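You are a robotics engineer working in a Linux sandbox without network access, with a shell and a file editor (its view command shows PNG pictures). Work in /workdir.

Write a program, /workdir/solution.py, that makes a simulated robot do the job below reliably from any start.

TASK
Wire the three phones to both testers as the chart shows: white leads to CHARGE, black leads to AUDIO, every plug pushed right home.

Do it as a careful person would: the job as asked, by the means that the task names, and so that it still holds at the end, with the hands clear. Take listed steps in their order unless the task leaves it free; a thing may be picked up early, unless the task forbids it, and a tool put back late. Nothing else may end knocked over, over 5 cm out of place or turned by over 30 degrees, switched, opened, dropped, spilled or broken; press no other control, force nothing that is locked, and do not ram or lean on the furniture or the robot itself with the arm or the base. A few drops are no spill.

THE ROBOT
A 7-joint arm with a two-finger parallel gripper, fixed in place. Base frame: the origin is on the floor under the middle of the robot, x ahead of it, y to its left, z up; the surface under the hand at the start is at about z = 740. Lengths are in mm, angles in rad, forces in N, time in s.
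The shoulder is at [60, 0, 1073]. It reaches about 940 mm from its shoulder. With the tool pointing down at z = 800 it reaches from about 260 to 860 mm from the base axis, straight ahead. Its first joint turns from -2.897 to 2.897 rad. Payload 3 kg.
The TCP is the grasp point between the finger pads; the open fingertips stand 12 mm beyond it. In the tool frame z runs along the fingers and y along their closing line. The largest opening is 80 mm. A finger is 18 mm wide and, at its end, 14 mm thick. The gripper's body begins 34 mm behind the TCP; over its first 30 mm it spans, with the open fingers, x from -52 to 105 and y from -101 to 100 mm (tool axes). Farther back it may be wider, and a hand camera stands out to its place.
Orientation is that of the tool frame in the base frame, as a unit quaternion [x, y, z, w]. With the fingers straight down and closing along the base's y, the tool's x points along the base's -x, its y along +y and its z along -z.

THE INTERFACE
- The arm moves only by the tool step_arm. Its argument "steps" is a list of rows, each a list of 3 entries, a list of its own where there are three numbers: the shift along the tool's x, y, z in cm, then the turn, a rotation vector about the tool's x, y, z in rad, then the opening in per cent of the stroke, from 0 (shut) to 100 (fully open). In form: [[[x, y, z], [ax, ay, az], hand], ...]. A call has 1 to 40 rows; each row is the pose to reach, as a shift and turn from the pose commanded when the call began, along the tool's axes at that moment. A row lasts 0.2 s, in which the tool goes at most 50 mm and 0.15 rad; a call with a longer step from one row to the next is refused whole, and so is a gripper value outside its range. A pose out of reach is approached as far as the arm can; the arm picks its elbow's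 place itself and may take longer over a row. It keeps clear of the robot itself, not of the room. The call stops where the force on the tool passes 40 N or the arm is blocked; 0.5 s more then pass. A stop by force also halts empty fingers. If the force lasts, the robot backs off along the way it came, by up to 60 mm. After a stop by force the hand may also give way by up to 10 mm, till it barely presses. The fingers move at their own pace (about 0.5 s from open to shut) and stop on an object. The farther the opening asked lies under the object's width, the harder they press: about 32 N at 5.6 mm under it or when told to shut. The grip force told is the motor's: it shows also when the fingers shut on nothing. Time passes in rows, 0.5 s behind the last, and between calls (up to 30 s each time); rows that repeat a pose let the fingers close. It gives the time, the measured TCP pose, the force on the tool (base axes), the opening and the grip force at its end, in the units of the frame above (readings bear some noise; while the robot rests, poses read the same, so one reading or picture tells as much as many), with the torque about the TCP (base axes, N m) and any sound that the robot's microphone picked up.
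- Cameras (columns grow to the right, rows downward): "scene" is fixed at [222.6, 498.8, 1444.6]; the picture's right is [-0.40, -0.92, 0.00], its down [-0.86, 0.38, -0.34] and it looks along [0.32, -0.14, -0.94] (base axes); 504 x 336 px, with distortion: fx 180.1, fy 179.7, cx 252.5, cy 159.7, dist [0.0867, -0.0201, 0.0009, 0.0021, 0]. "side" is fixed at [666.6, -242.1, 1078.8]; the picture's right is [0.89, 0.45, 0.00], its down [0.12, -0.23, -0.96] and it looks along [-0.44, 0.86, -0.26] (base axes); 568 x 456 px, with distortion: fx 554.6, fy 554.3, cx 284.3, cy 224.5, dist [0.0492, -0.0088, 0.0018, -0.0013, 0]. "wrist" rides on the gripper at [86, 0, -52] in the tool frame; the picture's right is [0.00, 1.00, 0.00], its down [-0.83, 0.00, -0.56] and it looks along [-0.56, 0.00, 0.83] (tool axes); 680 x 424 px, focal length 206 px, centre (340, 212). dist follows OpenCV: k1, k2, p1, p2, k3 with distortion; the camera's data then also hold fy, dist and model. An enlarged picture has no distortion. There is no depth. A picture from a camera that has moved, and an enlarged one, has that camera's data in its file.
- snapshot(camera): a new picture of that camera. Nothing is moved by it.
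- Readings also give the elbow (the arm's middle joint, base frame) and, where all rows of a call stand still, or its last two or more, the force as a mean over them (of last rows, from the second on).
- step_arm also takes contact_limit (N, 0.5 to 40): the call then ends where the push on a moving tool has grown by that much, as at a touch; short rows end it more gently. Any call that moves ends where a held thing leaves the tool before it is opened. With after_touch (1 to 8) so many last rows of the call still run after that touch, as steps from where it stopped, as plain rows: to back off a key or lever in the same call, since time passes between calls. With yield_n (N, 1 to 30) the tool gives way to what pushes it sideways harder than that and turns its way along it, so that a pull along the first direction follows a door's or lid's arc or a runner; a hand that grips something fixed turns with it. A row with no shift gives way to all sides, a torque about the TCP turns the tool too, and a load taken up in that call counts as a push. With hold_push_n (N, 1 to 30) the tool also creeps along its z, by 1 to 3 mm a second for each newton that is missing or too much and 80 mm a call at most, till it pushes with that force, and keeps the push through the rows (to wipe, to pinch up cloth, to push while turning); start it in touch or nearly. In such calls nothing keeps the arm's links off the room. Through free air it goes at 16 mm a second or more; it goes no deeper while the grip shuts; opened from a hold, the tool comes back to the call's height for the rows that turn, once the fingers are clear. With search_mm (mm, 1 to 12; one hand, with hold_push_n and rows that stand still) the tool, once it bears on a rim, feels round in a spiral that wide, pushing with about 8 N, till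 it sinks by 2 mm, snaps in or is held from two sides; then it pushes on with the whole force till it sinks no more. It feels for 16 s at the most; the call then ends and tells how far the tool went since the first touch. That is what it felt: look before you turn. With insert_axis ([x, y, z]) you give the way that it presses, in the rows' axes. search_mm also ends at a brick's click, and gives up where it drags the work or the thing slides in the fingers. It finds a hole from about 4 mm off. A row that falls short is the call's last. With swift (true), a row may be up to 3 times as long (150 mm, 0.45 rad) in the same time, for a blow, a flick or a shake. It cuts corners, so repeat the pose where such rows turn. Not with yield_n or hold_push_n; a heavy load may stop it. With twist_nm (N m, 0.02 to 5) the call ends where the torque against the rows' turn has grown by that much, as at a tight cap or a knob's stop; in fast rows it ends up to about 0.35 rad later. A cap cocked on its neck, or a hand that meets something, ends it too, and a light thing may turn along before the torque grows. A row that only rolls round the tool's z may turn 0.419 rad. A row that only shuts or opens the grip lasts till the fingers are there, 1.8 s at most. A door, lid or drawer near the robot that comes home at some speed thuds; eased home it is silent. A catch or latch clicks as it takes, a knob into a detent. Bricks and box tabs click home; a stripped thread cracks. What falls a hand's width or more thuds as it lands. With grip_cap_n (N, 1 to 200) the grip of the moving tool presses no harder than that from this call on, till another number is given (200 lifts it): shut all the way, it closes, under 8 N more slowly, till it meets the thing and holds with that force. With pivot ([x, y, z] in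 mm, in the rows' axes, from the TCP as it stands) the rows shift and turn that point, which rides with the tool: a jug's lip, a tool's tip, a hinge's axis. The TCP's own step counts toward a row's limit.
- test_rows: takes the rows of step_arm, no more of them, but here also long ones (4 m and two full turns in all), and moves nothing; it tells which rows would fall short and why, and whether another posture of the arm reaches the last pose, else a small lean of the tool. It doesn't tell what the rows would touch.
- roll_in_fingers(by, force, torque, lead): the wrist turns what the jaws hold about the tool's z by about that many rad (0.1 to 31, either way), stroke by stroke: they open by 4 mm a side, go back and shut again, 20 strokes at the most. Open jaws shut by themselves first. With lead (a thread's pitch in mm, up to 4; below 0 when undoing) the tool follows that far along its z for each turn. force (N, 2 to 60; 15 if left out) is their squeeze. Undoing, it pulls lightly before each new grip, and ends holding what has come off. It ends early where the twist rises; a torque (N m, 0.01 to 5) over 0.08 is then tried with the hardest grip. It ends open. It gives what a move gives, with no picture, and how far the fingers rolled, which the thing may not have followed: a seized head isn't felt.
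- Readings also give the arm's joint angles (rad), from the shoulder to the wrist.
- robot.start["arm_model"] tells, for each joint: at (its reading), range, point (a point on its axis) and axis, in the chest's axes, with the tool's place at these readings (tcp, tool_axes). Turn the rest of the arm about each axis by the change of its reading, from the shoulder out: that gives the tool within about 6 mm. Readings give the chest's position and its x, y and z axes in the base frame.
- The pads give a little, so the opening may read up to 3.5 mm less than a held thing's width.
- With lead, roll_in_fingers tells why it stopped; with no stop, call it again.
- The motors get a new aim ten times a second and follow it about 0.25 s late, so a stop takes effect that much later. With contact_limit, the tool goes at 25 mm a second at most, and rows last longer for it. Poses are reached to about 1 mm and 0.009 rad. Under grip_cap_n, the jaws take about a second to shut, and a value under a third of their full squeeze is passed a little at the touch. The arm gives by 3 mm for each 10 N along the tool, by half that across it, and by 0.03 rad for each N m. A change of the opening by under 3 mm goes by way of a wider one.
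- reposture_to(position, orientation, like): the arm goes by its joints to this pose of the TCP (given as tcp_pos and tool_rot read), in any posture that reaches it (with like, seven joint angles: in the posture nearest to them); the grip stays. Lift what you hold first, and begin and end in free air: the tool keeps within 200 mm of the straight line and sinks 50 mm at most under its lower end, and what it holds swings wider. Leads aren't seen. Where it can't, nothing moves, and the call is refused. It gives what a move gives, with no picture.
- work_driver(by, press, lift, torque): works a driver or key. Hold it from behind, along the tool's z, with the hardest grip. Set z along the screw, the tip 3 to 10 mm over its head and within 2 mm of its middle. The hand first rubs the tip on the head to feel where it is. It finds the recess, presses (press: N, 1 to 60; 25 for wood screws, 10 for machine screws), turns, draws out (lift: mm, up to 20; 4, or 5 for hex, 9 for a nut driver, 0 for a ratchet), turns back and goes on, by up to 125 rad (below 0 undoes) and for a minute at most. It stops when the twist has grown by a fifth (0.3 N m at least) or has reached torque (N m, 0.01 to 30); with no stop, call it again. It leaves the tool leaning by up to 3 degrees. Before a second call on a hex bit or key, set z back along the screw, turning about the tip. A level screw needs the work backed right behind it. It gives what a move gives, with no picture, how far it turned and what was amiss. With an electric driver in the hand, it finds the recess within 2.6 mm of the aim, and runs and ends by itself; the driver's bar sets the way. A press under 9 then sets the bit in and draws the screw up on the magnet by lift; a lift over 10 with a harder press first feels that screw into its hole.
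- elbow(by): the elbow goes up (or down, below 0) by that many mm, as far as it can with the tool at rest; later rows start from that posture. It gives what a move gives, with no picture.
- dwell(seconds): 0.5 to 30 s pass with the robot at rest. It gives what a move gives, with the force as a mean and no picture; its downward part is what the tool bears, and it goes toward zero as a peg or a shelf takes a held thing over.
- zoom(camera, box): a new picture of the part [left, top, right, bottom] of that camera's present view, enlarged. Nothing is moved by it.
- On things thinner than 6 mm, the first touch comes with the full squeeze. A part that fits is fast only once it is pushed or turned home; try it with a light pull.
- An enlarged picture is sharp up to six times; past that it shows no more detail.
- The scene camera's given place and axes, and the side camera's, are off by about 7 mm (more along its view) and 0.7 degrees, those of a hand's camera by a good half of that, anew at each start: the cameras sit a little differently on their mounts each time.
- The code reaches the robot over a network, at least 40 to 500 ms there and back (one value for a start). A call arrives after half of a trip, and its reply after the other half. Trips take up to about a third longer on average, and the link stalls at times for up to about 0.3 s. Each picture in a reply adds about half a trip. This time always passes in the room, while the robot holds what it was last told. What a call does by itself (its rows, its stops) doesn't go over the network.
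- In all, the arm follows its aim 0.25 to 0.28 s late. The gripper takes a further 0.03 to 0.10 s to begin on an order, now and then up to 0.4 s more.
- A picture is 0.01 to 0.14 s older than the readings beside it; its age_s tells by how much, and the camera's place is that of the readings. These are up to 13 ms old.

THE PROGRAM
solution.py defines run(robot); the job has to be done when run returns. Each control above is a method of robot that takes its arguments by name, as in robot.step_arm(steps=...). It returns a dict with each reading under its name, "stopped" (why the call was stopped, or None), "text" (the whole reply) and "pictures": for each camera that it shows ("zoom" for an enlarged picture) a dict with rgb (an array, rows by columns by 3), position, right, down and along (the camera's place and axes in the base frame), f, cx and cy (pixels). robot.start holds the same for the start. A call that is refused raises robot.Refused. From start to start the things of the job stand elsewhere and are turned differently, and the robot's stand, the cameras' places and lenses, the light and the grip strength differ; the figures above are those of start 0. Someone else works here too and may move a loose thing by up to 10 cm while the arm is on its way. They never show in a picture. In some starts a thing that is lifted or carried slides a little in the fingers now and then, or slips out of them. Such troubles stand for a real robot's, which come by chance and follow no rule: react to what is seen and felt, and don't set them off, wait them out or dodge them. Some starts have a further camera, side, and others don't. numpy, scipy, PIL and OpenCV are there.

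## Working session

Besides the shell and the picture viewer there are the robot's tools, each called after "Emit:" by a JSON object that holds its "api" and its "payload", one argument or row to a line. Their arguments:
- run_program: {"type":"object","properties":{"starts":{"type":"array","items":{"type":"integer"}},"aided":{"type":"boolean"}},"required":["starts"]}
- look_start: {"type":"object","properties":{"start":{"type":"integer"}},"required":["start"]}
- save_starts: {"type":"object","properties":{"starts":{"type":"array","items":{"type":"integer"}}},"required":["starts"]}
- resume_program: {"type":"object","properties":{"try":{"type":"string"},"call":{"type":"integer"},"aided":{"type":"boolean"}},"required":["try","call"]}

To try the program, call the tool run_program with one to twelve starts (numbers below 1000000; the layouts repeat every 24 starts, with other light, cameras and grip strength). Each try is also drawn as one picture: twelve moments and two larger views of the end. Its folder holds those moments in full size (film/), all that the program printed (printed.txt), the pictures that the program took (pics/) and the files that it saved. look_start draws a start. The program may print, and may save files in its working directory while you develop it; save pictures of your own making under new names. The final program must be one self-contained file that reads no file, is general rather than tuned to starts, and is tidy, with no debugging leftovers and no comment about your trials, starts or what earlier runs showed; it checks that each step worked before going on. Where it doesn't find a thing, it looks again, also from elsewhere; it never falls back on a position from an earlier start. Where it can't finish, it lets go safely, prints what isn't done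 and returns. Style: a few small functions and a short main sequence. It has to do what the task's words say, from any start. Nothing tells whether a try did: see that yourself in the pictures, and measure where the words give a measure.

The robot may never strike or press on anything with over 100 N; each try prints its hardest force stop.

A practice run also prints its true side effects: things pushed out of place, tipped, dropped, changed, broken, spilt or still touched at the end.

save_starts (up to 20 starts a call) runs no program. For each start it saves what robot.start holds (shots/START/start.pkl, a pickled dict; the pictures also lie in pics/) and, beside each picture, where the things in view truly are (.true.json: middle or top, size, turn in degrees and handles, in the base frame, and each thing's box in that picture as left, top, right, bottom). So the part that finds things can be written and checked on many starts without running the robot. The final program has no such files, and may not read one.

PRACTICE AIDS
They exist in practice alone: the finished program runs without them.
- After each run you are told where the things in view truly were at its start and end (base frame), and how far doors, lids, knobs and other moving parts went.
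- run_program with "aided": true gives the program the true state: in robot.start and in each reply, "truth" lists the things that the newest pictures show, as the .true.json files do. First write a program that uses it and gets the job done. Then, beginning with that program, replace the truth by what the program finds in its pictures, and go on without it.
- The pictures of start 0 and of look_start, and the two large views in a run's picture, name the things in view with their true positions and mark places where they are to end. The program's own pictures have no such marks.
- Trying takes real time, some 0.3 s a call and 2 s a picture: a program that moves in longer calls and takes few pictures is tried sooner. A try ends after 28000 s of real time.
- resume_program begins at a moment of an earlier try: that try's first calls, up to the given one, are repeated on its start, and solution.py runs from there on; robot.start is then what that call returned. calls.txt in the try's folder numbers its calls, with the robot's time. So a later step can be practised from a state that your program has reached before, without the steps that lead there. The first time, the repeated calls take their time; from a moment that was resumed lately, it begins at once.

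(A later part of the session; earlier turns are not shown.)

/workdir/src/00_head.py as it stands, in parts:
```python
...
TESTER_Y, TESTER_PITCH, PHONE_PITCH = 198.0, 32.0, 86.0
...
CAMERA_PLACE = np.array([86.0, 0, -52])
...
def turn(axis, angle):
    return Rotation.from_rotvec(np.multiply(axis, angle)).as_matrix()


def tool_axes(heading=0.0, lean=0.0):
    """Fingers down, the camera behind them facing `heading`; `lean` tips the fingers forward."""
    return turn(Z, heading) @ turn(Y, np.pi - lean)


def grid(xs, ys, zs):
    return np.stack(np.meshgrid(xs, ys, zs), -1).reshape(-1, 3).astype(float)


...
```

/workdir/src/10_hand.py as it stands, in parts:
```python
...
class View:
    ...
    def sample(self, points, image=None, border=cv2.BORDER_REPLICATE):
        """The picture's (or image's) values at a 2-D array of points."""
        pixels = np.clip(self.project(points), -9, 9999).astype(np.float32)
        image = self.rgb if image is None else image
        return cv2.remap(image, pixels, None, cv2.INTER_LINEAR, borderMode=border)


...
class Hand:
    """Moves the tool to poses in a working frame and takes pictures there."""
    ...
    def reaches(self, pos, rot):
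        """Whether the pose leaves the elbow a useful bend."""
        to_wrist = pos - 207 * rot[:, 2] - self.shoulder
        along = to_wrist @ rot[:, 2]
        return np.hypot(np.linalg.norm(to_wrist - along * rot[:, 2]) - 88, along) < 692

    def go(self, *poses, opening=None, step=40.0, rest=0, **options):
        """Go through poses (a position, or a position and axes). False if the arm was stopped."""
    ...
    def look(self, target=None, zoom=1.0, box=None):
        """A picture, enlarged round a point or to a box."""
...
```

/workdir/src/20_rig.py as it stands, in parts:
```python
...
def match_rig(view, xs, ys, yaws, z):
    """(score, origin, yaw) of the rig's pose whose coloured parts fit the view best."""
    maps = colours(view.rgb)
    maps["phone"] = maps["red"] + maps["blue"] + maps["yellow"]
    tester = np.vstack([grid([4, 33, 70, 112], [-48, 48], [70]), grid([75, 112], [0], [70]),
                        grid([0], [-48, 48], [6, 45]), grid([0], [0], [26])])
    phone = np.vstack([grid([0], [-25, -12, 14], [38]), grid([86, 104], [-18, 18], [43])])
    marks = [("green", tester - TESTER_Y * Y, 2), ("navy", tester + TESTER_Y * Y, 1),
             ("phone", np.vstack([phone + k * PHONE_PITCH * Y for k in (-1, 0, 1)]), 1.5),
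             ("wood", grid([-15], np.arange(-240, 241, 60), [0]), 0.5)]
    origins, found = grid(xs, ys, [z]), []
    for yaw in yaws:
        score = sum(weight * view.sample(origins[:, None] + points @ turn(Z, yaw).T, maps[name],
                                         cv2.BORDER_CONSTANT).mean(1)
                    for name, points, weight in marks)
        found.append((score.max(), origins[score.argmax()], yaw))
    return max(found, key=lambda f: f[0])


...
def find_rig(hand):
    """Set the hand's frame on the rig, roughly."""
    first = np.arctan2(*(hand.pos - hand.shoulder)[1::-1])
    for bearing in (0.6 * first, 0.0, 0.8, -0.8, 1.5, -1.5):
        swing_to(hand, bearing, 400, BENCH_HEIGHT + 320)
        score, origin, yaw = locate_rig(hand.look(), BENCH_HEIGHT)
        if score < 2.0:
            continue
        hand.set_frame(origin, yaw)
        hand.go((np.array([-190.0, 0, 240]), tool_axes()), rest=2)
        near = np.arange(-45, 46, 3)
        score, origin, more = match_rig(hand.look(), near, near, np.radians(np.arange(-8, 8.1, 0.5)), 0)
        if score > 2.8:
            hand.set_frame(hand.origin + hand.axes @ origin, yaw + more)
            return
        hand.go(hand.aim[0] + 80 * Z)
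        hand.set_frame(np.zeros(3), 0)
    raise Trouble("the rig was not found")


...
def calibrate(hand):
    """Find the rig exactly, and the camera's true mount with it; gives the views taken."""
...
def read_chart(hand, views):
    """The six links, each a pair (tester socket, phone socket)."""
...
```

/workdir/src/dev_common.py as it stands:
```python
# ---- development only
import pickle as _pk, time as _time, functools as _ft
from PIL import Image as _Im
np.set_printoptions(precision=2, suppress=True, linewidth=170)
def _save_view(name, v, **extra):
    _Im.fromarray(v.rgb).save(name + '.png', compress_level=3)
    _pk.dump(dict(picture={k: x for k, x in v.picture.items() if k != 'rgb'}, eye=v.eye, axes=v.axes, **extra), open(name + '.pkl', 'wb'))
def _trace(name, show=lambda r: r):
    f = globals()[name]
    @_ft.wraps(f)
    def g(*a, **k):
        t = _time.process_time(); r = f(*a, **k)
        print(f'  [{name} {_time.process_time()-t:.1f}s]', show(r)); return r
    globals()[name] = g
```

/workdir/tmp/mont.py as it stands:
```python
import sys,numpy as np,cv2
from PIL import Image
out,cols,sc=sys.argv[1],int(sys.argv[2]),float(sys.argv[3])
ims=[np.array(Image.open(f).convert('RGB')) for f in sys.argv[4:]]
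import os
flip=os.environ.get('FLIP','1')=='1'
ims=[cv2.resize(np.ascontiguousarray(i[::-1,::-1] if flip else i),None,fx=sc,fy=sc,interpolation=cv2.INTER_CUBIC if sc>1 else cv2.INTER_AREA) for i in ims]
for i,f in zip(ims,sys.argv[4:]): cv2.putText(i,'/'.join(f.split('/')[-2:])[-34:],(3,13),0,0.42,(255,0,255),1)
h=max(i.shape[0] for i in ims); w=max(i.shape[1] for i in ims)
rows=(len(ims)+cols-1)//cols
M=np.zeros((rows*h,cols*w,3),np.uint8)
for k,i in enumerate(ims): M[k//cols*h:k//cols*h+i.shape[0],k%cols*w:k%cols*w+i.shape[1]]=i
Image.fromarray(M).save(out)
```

View /workdir/tmp/a.png

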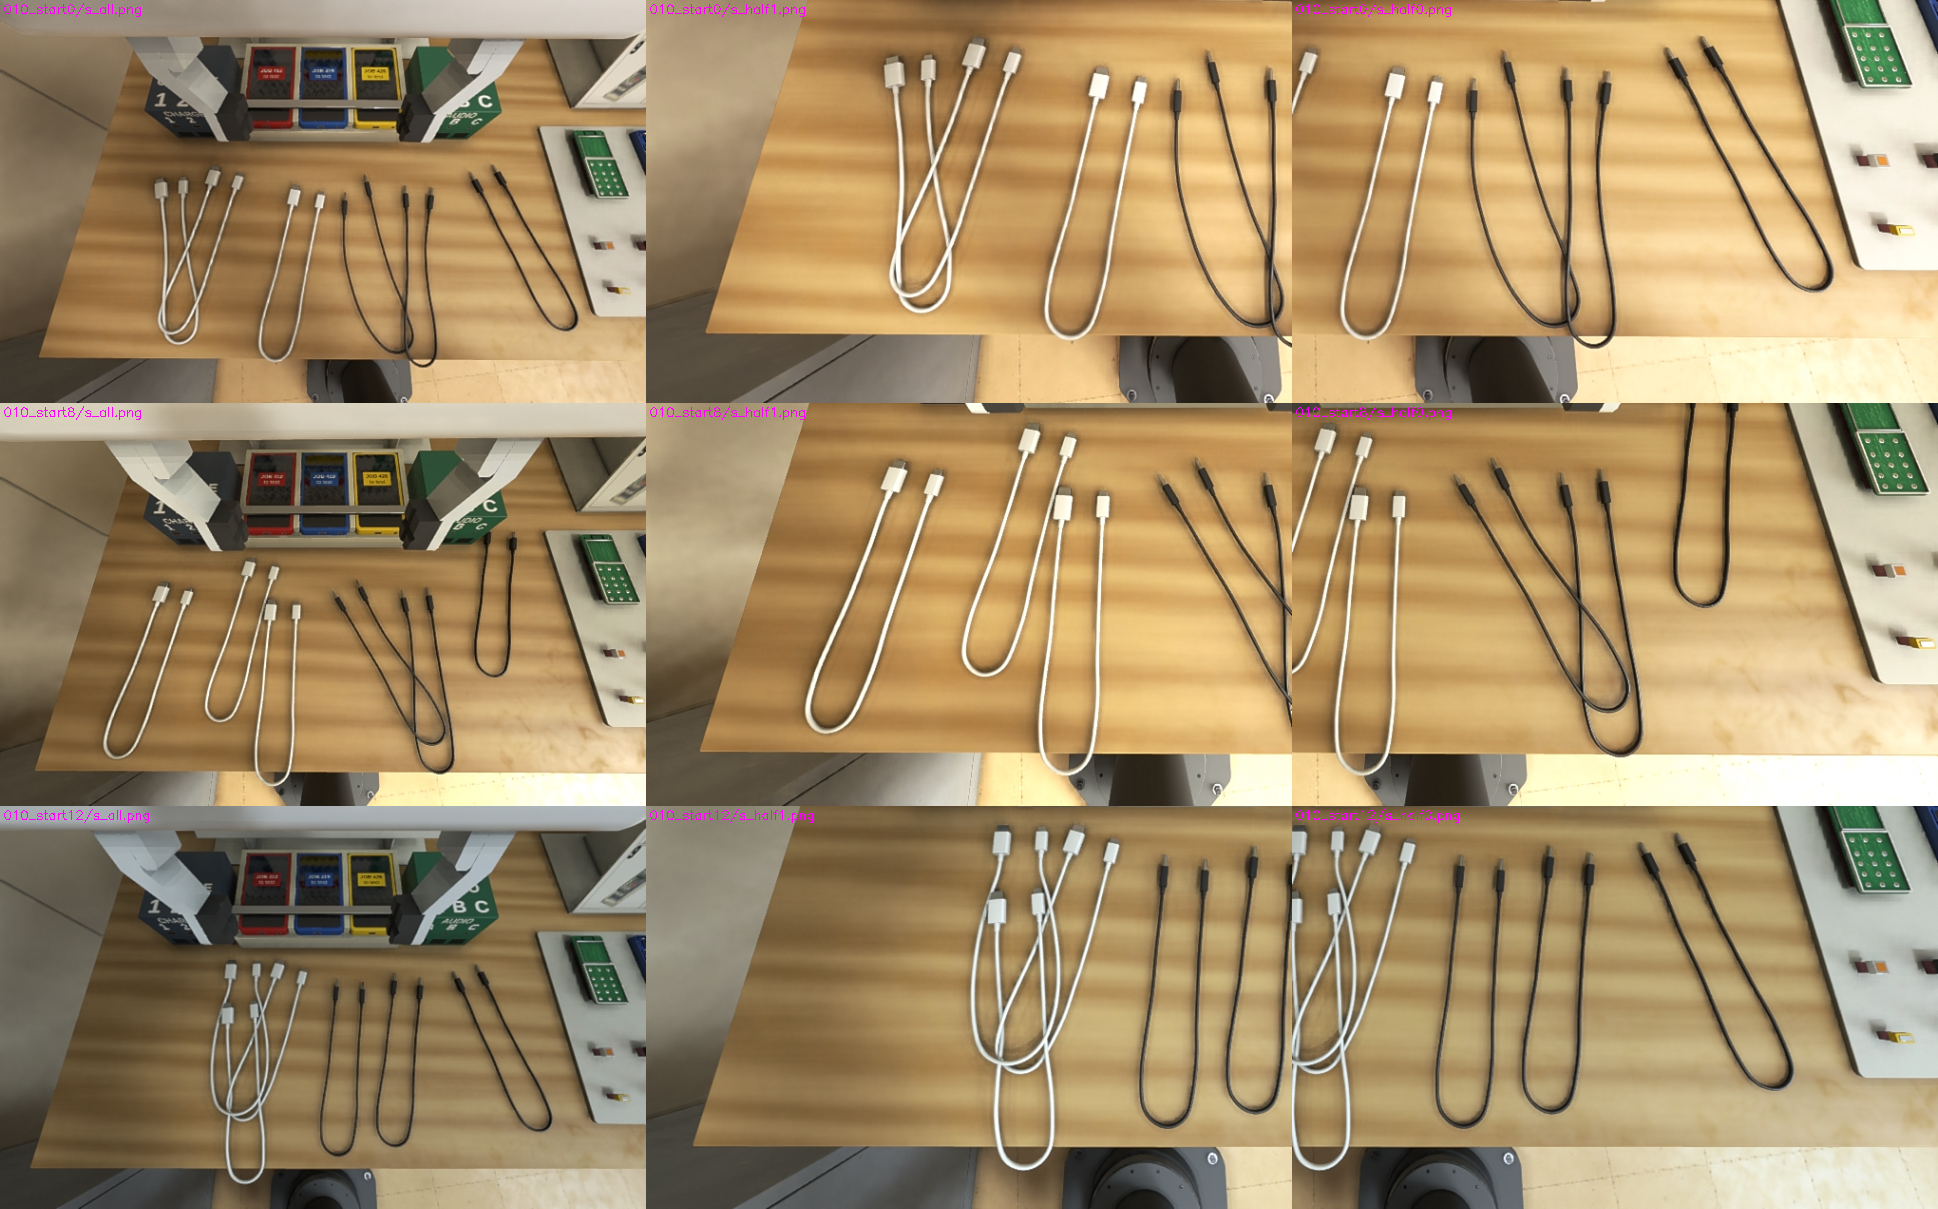

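```bash
cd /workdir; for d in runs/00[4-9]_start2; do echo $d; ls $d $d/pics | tr '\n' ' '; echo; done; cat runs/009_start2/printed.txt | head -60
```

```text
runs/004_start2
runs/004_start2: calls.txt film film.png pics printed.txt side.pkl side.png solution.py top.pkl top.png v0.pkl v0.png v1.pkl v1.png v2.pkl v2.png v3.pkl v3.png v4.pkl v4.png z0.pkl z0.png z1.pkl z1.png z2.pkl z2.png z3.pkl z3.png z4.pkl z4.png  runs/004_start2/pics: 000_scene.json 000_scene.png 000_side.json 000_side.png 000_wrist.json 000_wrist.png 003_wrist.json 003_wrist.png 004_zoom.json 004_zoom.png 009_wrist.json 009_wrist.png 010_zoom.json 010_zoom.png 015_wrist.json 015_wrist.png 016_zoom.json 016_zoom.png 021_wrist.json 021_wrist.png 022_zoom.json 022_zoom.png 026_wrist.json 026_wrist.png 027_zoom.json 027_zoom.png 031_wrist.json 031_wrist.png 032_side.json 032_side.png 
runs/005_start2
runs/005_start2: calls.txt film film.png front.pkl front.png fronts.pkl fronts.png frontw.pkl frontw.png grip.pkl grip.png lift.pkl lift.png pics pre.pkl pre.png printed.txt solution.py top_b.pkl top_b.png top_s.pkl top_s.png top_w.pkl top_w.png  runs/005_start2/pics: 000_scene.json 000_scene.png 000_side.json 000_side.png 000_wrist.json 000_wrist.png 002_zoom.json 002_zoom.png 004_zoom.json 004_zoom.png 007_zoom.json 007_zoom.png 010_zoom.json 010_zoom.png 016_zoom.json 016_zoom.png 018_zoom.json 018_zoom.png 021_zoom.json 021_zoom.png 022_wrist.json 022_wrist.png 023_side.json 023_side.png 
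runs/006_start2
runs/006_start2: calls.txt film film.png front.pkl front.png pics printed.txt solution.py  runs/006_start2/pics: 000_scene.json 000_scene.png 000_side.json 000_side.png 000_wrist.json 000_wrist.png 071_zoom.json 071_zoom.png 
runs/007_start2
runs/007_start2: c00.pkl c00.png c01.pkl c01.png c02.pkl c02.png c03.pkl c03.png c04.pkl c04.png c05.pkl c05.png c06.pkl c06.png c07.pkl c07.png c08.pkl c08.png c09.pkl c09.png c10.pkl c10.png c11.pkl c11.png c12.pkl c12.png c13.pkl c13.png c14.pkl c14.png c15.pkl c15.png c16.pkl c16.png c17.pkl c17.png c18.pkl c18.png c19.pkl c19.png c20.pkl c20.png c21.pkl c21.png c22.pkl c22.png c23.pkl c23.png c24.pkl c24.png c25.pkl c25.png c26.pkl c26.png c27.pkl c27.png c28.pkl c28.png c29.pkl c29.png calls.txt chart.pkl chart.png chart2.pkl chart2.png film film.png hi.pkl hi.png mid.pkl mid.png pics printed.txt solution.py  runs/007_start2/pics: 000_scene.json 000_scene.png 000_side.json 000_side.png 000_wrist.json 000_wrist.png 002_zoom.json 002_zoom.png 005_zoom.json 005_zoom.png 007_zoom.json 007_zoom.png 010_zoom.json 010_zoom.png 012_zoom.json 012_zoom.png 015_zoom.json 015_zoom.png 017_zoom.json 017_zoom.png 020_zoom.json 020_zoom.png 022_zoom.json 022_zoom.png 025_zoom.json 025_zoom.png 027_zoom.json 027_zoom.png 030_zoom.json 030_zoom.png 032_zoom.json 032_zoom.png 035_zoom.json 035_zoom.png 037_zoom.json 037_zoom.png 040_zoom.json 040_zoom.png 042_zoom.json 042_zoom.png 045_zoom.json 045_zoom.png 047_zoom.json 047_zoom.png 050_zoom.json 050_zoom.png 052_zoom.json 052_zoom.png 055_zoom.json 055_zoom.png 057_zoom.json 057_zoom.png 060_zoom.json 060_zoom.png 062_zoom.json 062_zoom.png 065_zoom.json 065_zoom.png 067_zoom.json 067_zoom.png 070_zoom.json 070_zoom.png 072_zoom.json 072_zoom.png 075_zoom.json 075_zoom.png 077_wrist.json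 077_wrist.png 079_wrist.json 079_wrist.png 082_wrist.json 082_wrist.png 084_wrist.json 084_wrist.png 
runs/008_start2
runs/008_start2: bdone.pkl bdone.png bfront.pkl bfront.png bin.pkl bin.png calls.txt film film.png mid.pkl mid.png pics printed.txt sdone.pkl sdone.png sfront.pkl sfront.png sin.pkl sin.png solution.py wdone.pkl wdone.png wfront.pkl wfront.png win.pkl win.png x.pkl x.png  runs/008_start2/pics: 000_scene.json 000_scene.png 000_side.json 000_side.png 000_wrist.json 000_wrist.png 016_zoom.json 016_zoom.png 039_zoom.json 039_zoom.png 043_zoom.json 043_zoom.png 044_wrist.json 044_wrist.png 061_zoom.json 061_zoom.png 081_zoom.json 081_zoom.png 086_zoom.json 086_zoom.png 107_zoom.json 107_zoom.png 135_zoom.json 135_zoom.png 140_zoom.json 140_zoom.png 142_wrist.json 142_wrist.png 
runs/009_start2
runs/009_start2: calls.txt film film.png pics printed.txt q.pkl q.png s0.pkl s0.png s1.pkl s1.png solution.py t0.pkl t0.png t1.pkl t1.png zs0.pkl zs0.png zs1.pkl zs1.png zt0.pkl zt0.png zt1.pkl zt1.png  runs/009_start2/pics: 000_scene.json 000_scene.png 000_side.json 000_side.png 000_wrist.json 000_wrist.png 059_side.json 059_side.png 061_zoom.json 061_zoom.png 062_scene.json 062_scene.png 063_zoom.json 063_zoom.png 065_side.json 065_side.png 066_zoom.json 066_zoom.png 067_scene.json 067_scene.png 068_zoom.json 068_zoom.png 070_zoom.json 070_zoom.png 071_zoom.json 071_zoom.png 072_zoom.json 072_zoom.png 
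-88 0 757 gap to face 51.8 t 7.3 cmd [633.1 -88.  762. ] err [ 0.   0.6 -1. ] rot mrad [-2. -2. -0.] F [1.2, 0.4, 0.2] M [0.0, 0.01, 0.01] gap 8.5 stop
-148 0 757 gap to face 51.6 t 15.1 cmd [ 633.2 -148.   762. ] err [ 0.   0.  -0.4] rot mrad [-2. -4. -0.] F [-0.1, -0.1, -0.2] M [-0.01, 0.03, 0.0] gap 8.5 stop
-168 0 757 gap to face 17.9 t 24.8 cmd [ 667. -168.  762.] err [ 0.   0.4 -0.2] rot mrad [ 0. -2.  0.] F [-0.5, -0.4, 0.5] M [0.02, -0.02, 0.02] gap 8.5 stop
-228 0 757 gap to face 17.1 t 34.6 cmd [ 667.8 -228.   762. ] err [ 0.  -0.3  0. ] rot mrad [-0. -2.  4.] F [-0.5, 0.0, 1.3] M [0.06, -0.1, 0.1] gap 8.5 stop
-88 30 757 gap to face 52.9 t 43.0 cmd [632. -88. 762.] err [ 0.  -0.4  0.2] rot mrad [-1. -4.  0.] F [-0.1, 0.5, 0.3] M [0.01, -0.04, -0.01] gap 8.5 stop
-88 -30 757 gap to face 52.8 t 52.4 cmd [632.1 -88.  762. ] err [ 0.   0.2 -0.2] rot mrad [ 1. -2. -2.] F [0.8, -0.1, 0.1] M [0.02, 0.02, 0.05] gap 8.5 stop
-88 0 770 gap to face 10.2 t 63.4 cmd [674.6 -88.  775. ] err [ 0.  -0.7  0.8] rot mrad [ 0. -2. -2.] F [-0.8, 0.4, 0.1] M [0.02, 0.02, -0.03] gap 8.5 stop
0 0 757 gap to face 18.9 t 73.2 cmd [666.   0. 762.] err [ 0.   0.3 -0.3] rot mrad [-2. -4. -4.] F [0.4, 0.1, 0.1] M [-0.08, 0.0, -0.01] gap 8.5 stop
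[0, 0, 340, 275] (424, 680, 3) 317.5 524.2 326.9
[0, 0, 100, 300] (424, 680, 3) 291.0 480.5 299.6
[0, 0, 680, 200] (424, 680, 3) 205.9 340.0 212.0
[-50, 0, 300, 200] -50 is not a number from 0 to 680
```

```bash
cd /workdir; R=runs/008_start2; python tmp/mont.py tmp/a.png 3 0.95 $R/wfront.png $R/win.png $R/wdone.png $R/sfront.png $R/sin.png $R/sdone.png $R/bfront.png $R/bin.png $R/bdone.png runs/005_start2/top_w.png runs/005_start2/top_s.png runs/005_start2/top_b.png
```

```text
(no output)
```

View /workdir/tmp/a.png

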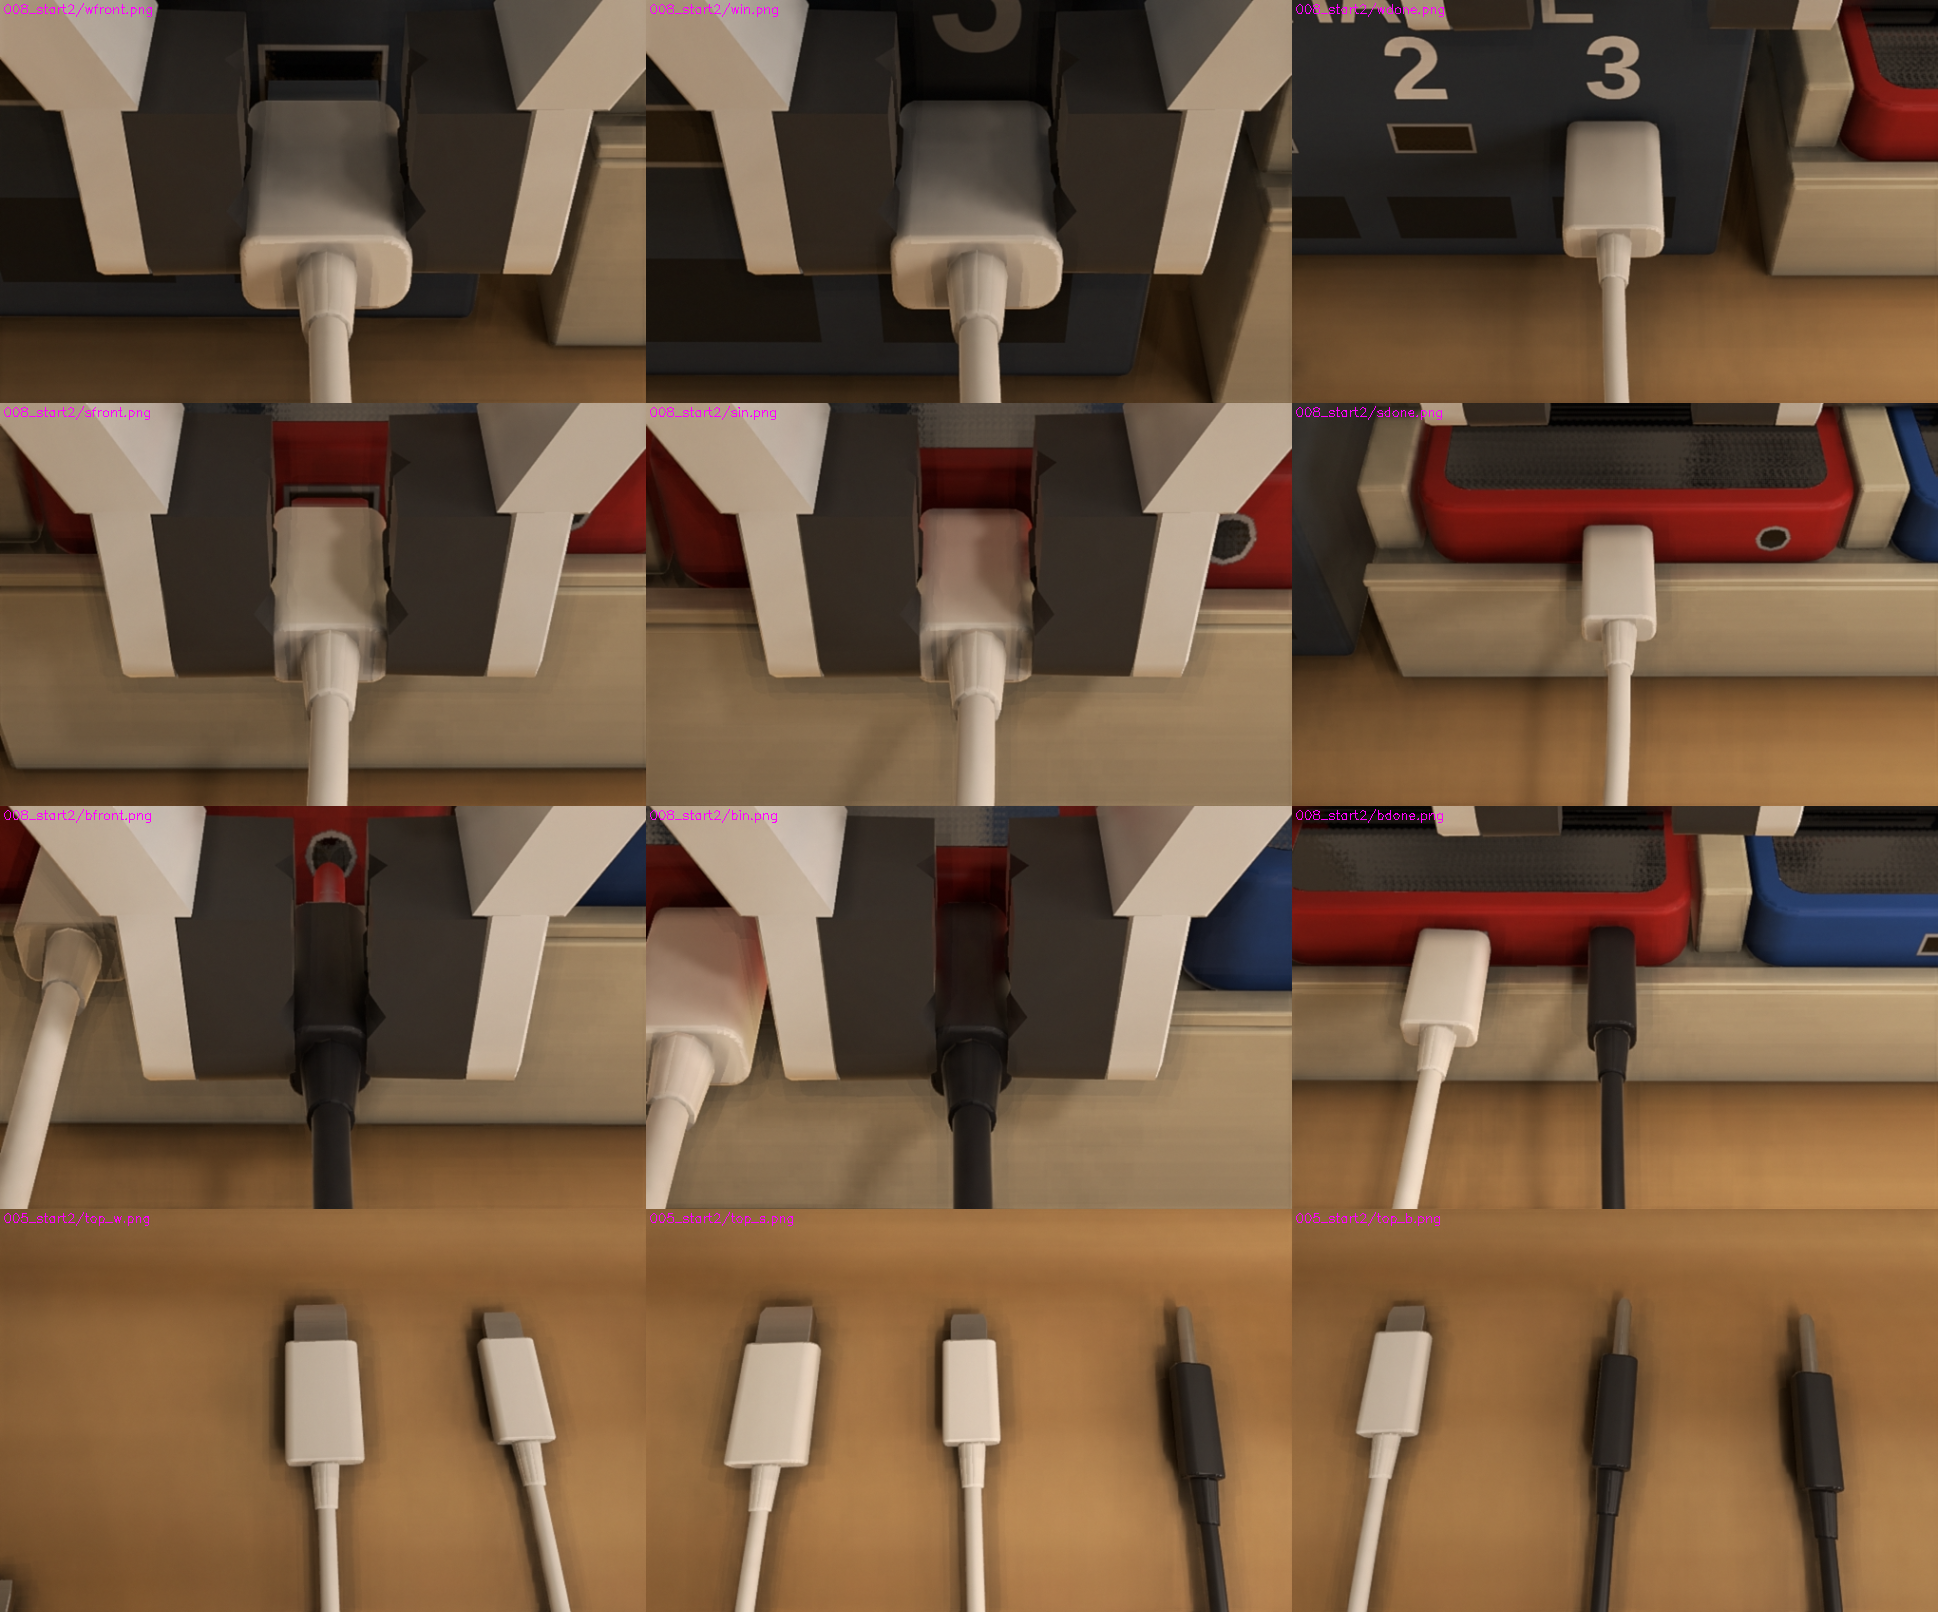

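```bash
cd /workdir; python - <<'E'
import re
s=open('src/20_rig.py').read()
s=s.replace('''    marks = [("green", tester - TESTER_Y * Y, 2), ("navy", tester + TESTER_Y * Y, 1),
             ("phone", np.vstack([phone + k * PHONE_PITCH * Y for k in (-1, 0, 1)]), 1.5),
             ("wood", grid([-15], np.arange(-240, 241, 60), [0]), 0.5)]
    origins, found = grid(xs, ys, [z]), []
    for yaw in yaws:
        score = sum(weight * view.sample(origins[:, None] + points @ turn(Z, yaw).T, maps[name],
                                         cv2.BORDER_CONSTANT).mean(1)
                    for name, points, weight in marks)
''','''    marks = [("green", tester - TESTER_Y * Y, 0.35), ("navy", tester + TESTER_Y * Y, 0.2),
             ("phone", np.vstack([phone + k * PHONE_PITCH * Y for k in (-1, 0, 1)]), 0.35),
             ("wood", grid([-15], np.arange(-240, 241, 60), [0]), 0.1)]
    origins, found = grid(xs, ys, [z]), []
    for yaw in yaws:
        score = np.prod([(0.02 + view.sample(origins[:, None] + points @ turn(Z, yaw).T, maps[name],
                                             cv2.BORDER_CONSTANT).mean(1)) ** weight
                         for name, points, weight in marks], axis=0)
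''')
s=s.replace('if score < 2.0:','if score < 0.3:').replace('if score > 2.8:','if score > 0.5:')
s=s.replace('hand.go((np.array([-190.0, 0, 240]), tool_axes()), rest=2)','hand.go((np.array([-170.0, 0, 240]), tool_axes(0, 0.3)), rest=2)')
open('src/20_rig.py','w').write(s)
E
cat > src/dev_gather.py <<'E'
_trace('match_rig', lambda r:(round(float(r[0]),2), r[1], round(float(r[2]),2)))
def run(robot):
    t=_time.time()
    hand = Hand(robot)
    find_rig(hand)
    views = calibrate(hand); print('fine', hand.origin, np.degrees(np.arctan2(hand.axes[1,0],hand.axes[0,0])), hand.mount[:3], np.degrees(hand.mount[3:]), 'shoulder', hand.shoulder)
    print([(a[1],b[1]) for a,b in read_chart(hand, views)])
    _pk.dump((hand.origin,hand.axes,hand.mount,hand.shoulder),open('frame.pkl','wb'))
    for name,y in (('c',0),('r',-170)):
        rot=tool_axes(0,-0.27)
        pos=np.array([-200.,y,305])-rot@CAMERA_PLACE
        print(name,pos,hand.reaches(pos,rot))
        hand.go((pos,rot),opening=0,rest=3)
        for i,b in enumerate(([0,0,250,156],[215,0,465,156],[430,0,680,156],[60,140,350,321],[330,140,620,321])): _save_view(f's_{name}{i}',hand.look(box=b))
    _pk.dump(robot.snapshot(camera='wrist').get('truth'),open('truth.pkl','wb'))
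    print('real',_time.time()-t)
E
cat src/00_head.py src/10_hand.py src/20_rig.py src/dev_common.py src/dev_gather.py > solution.py; python -c "import solution"
```

```text
(no output)
```

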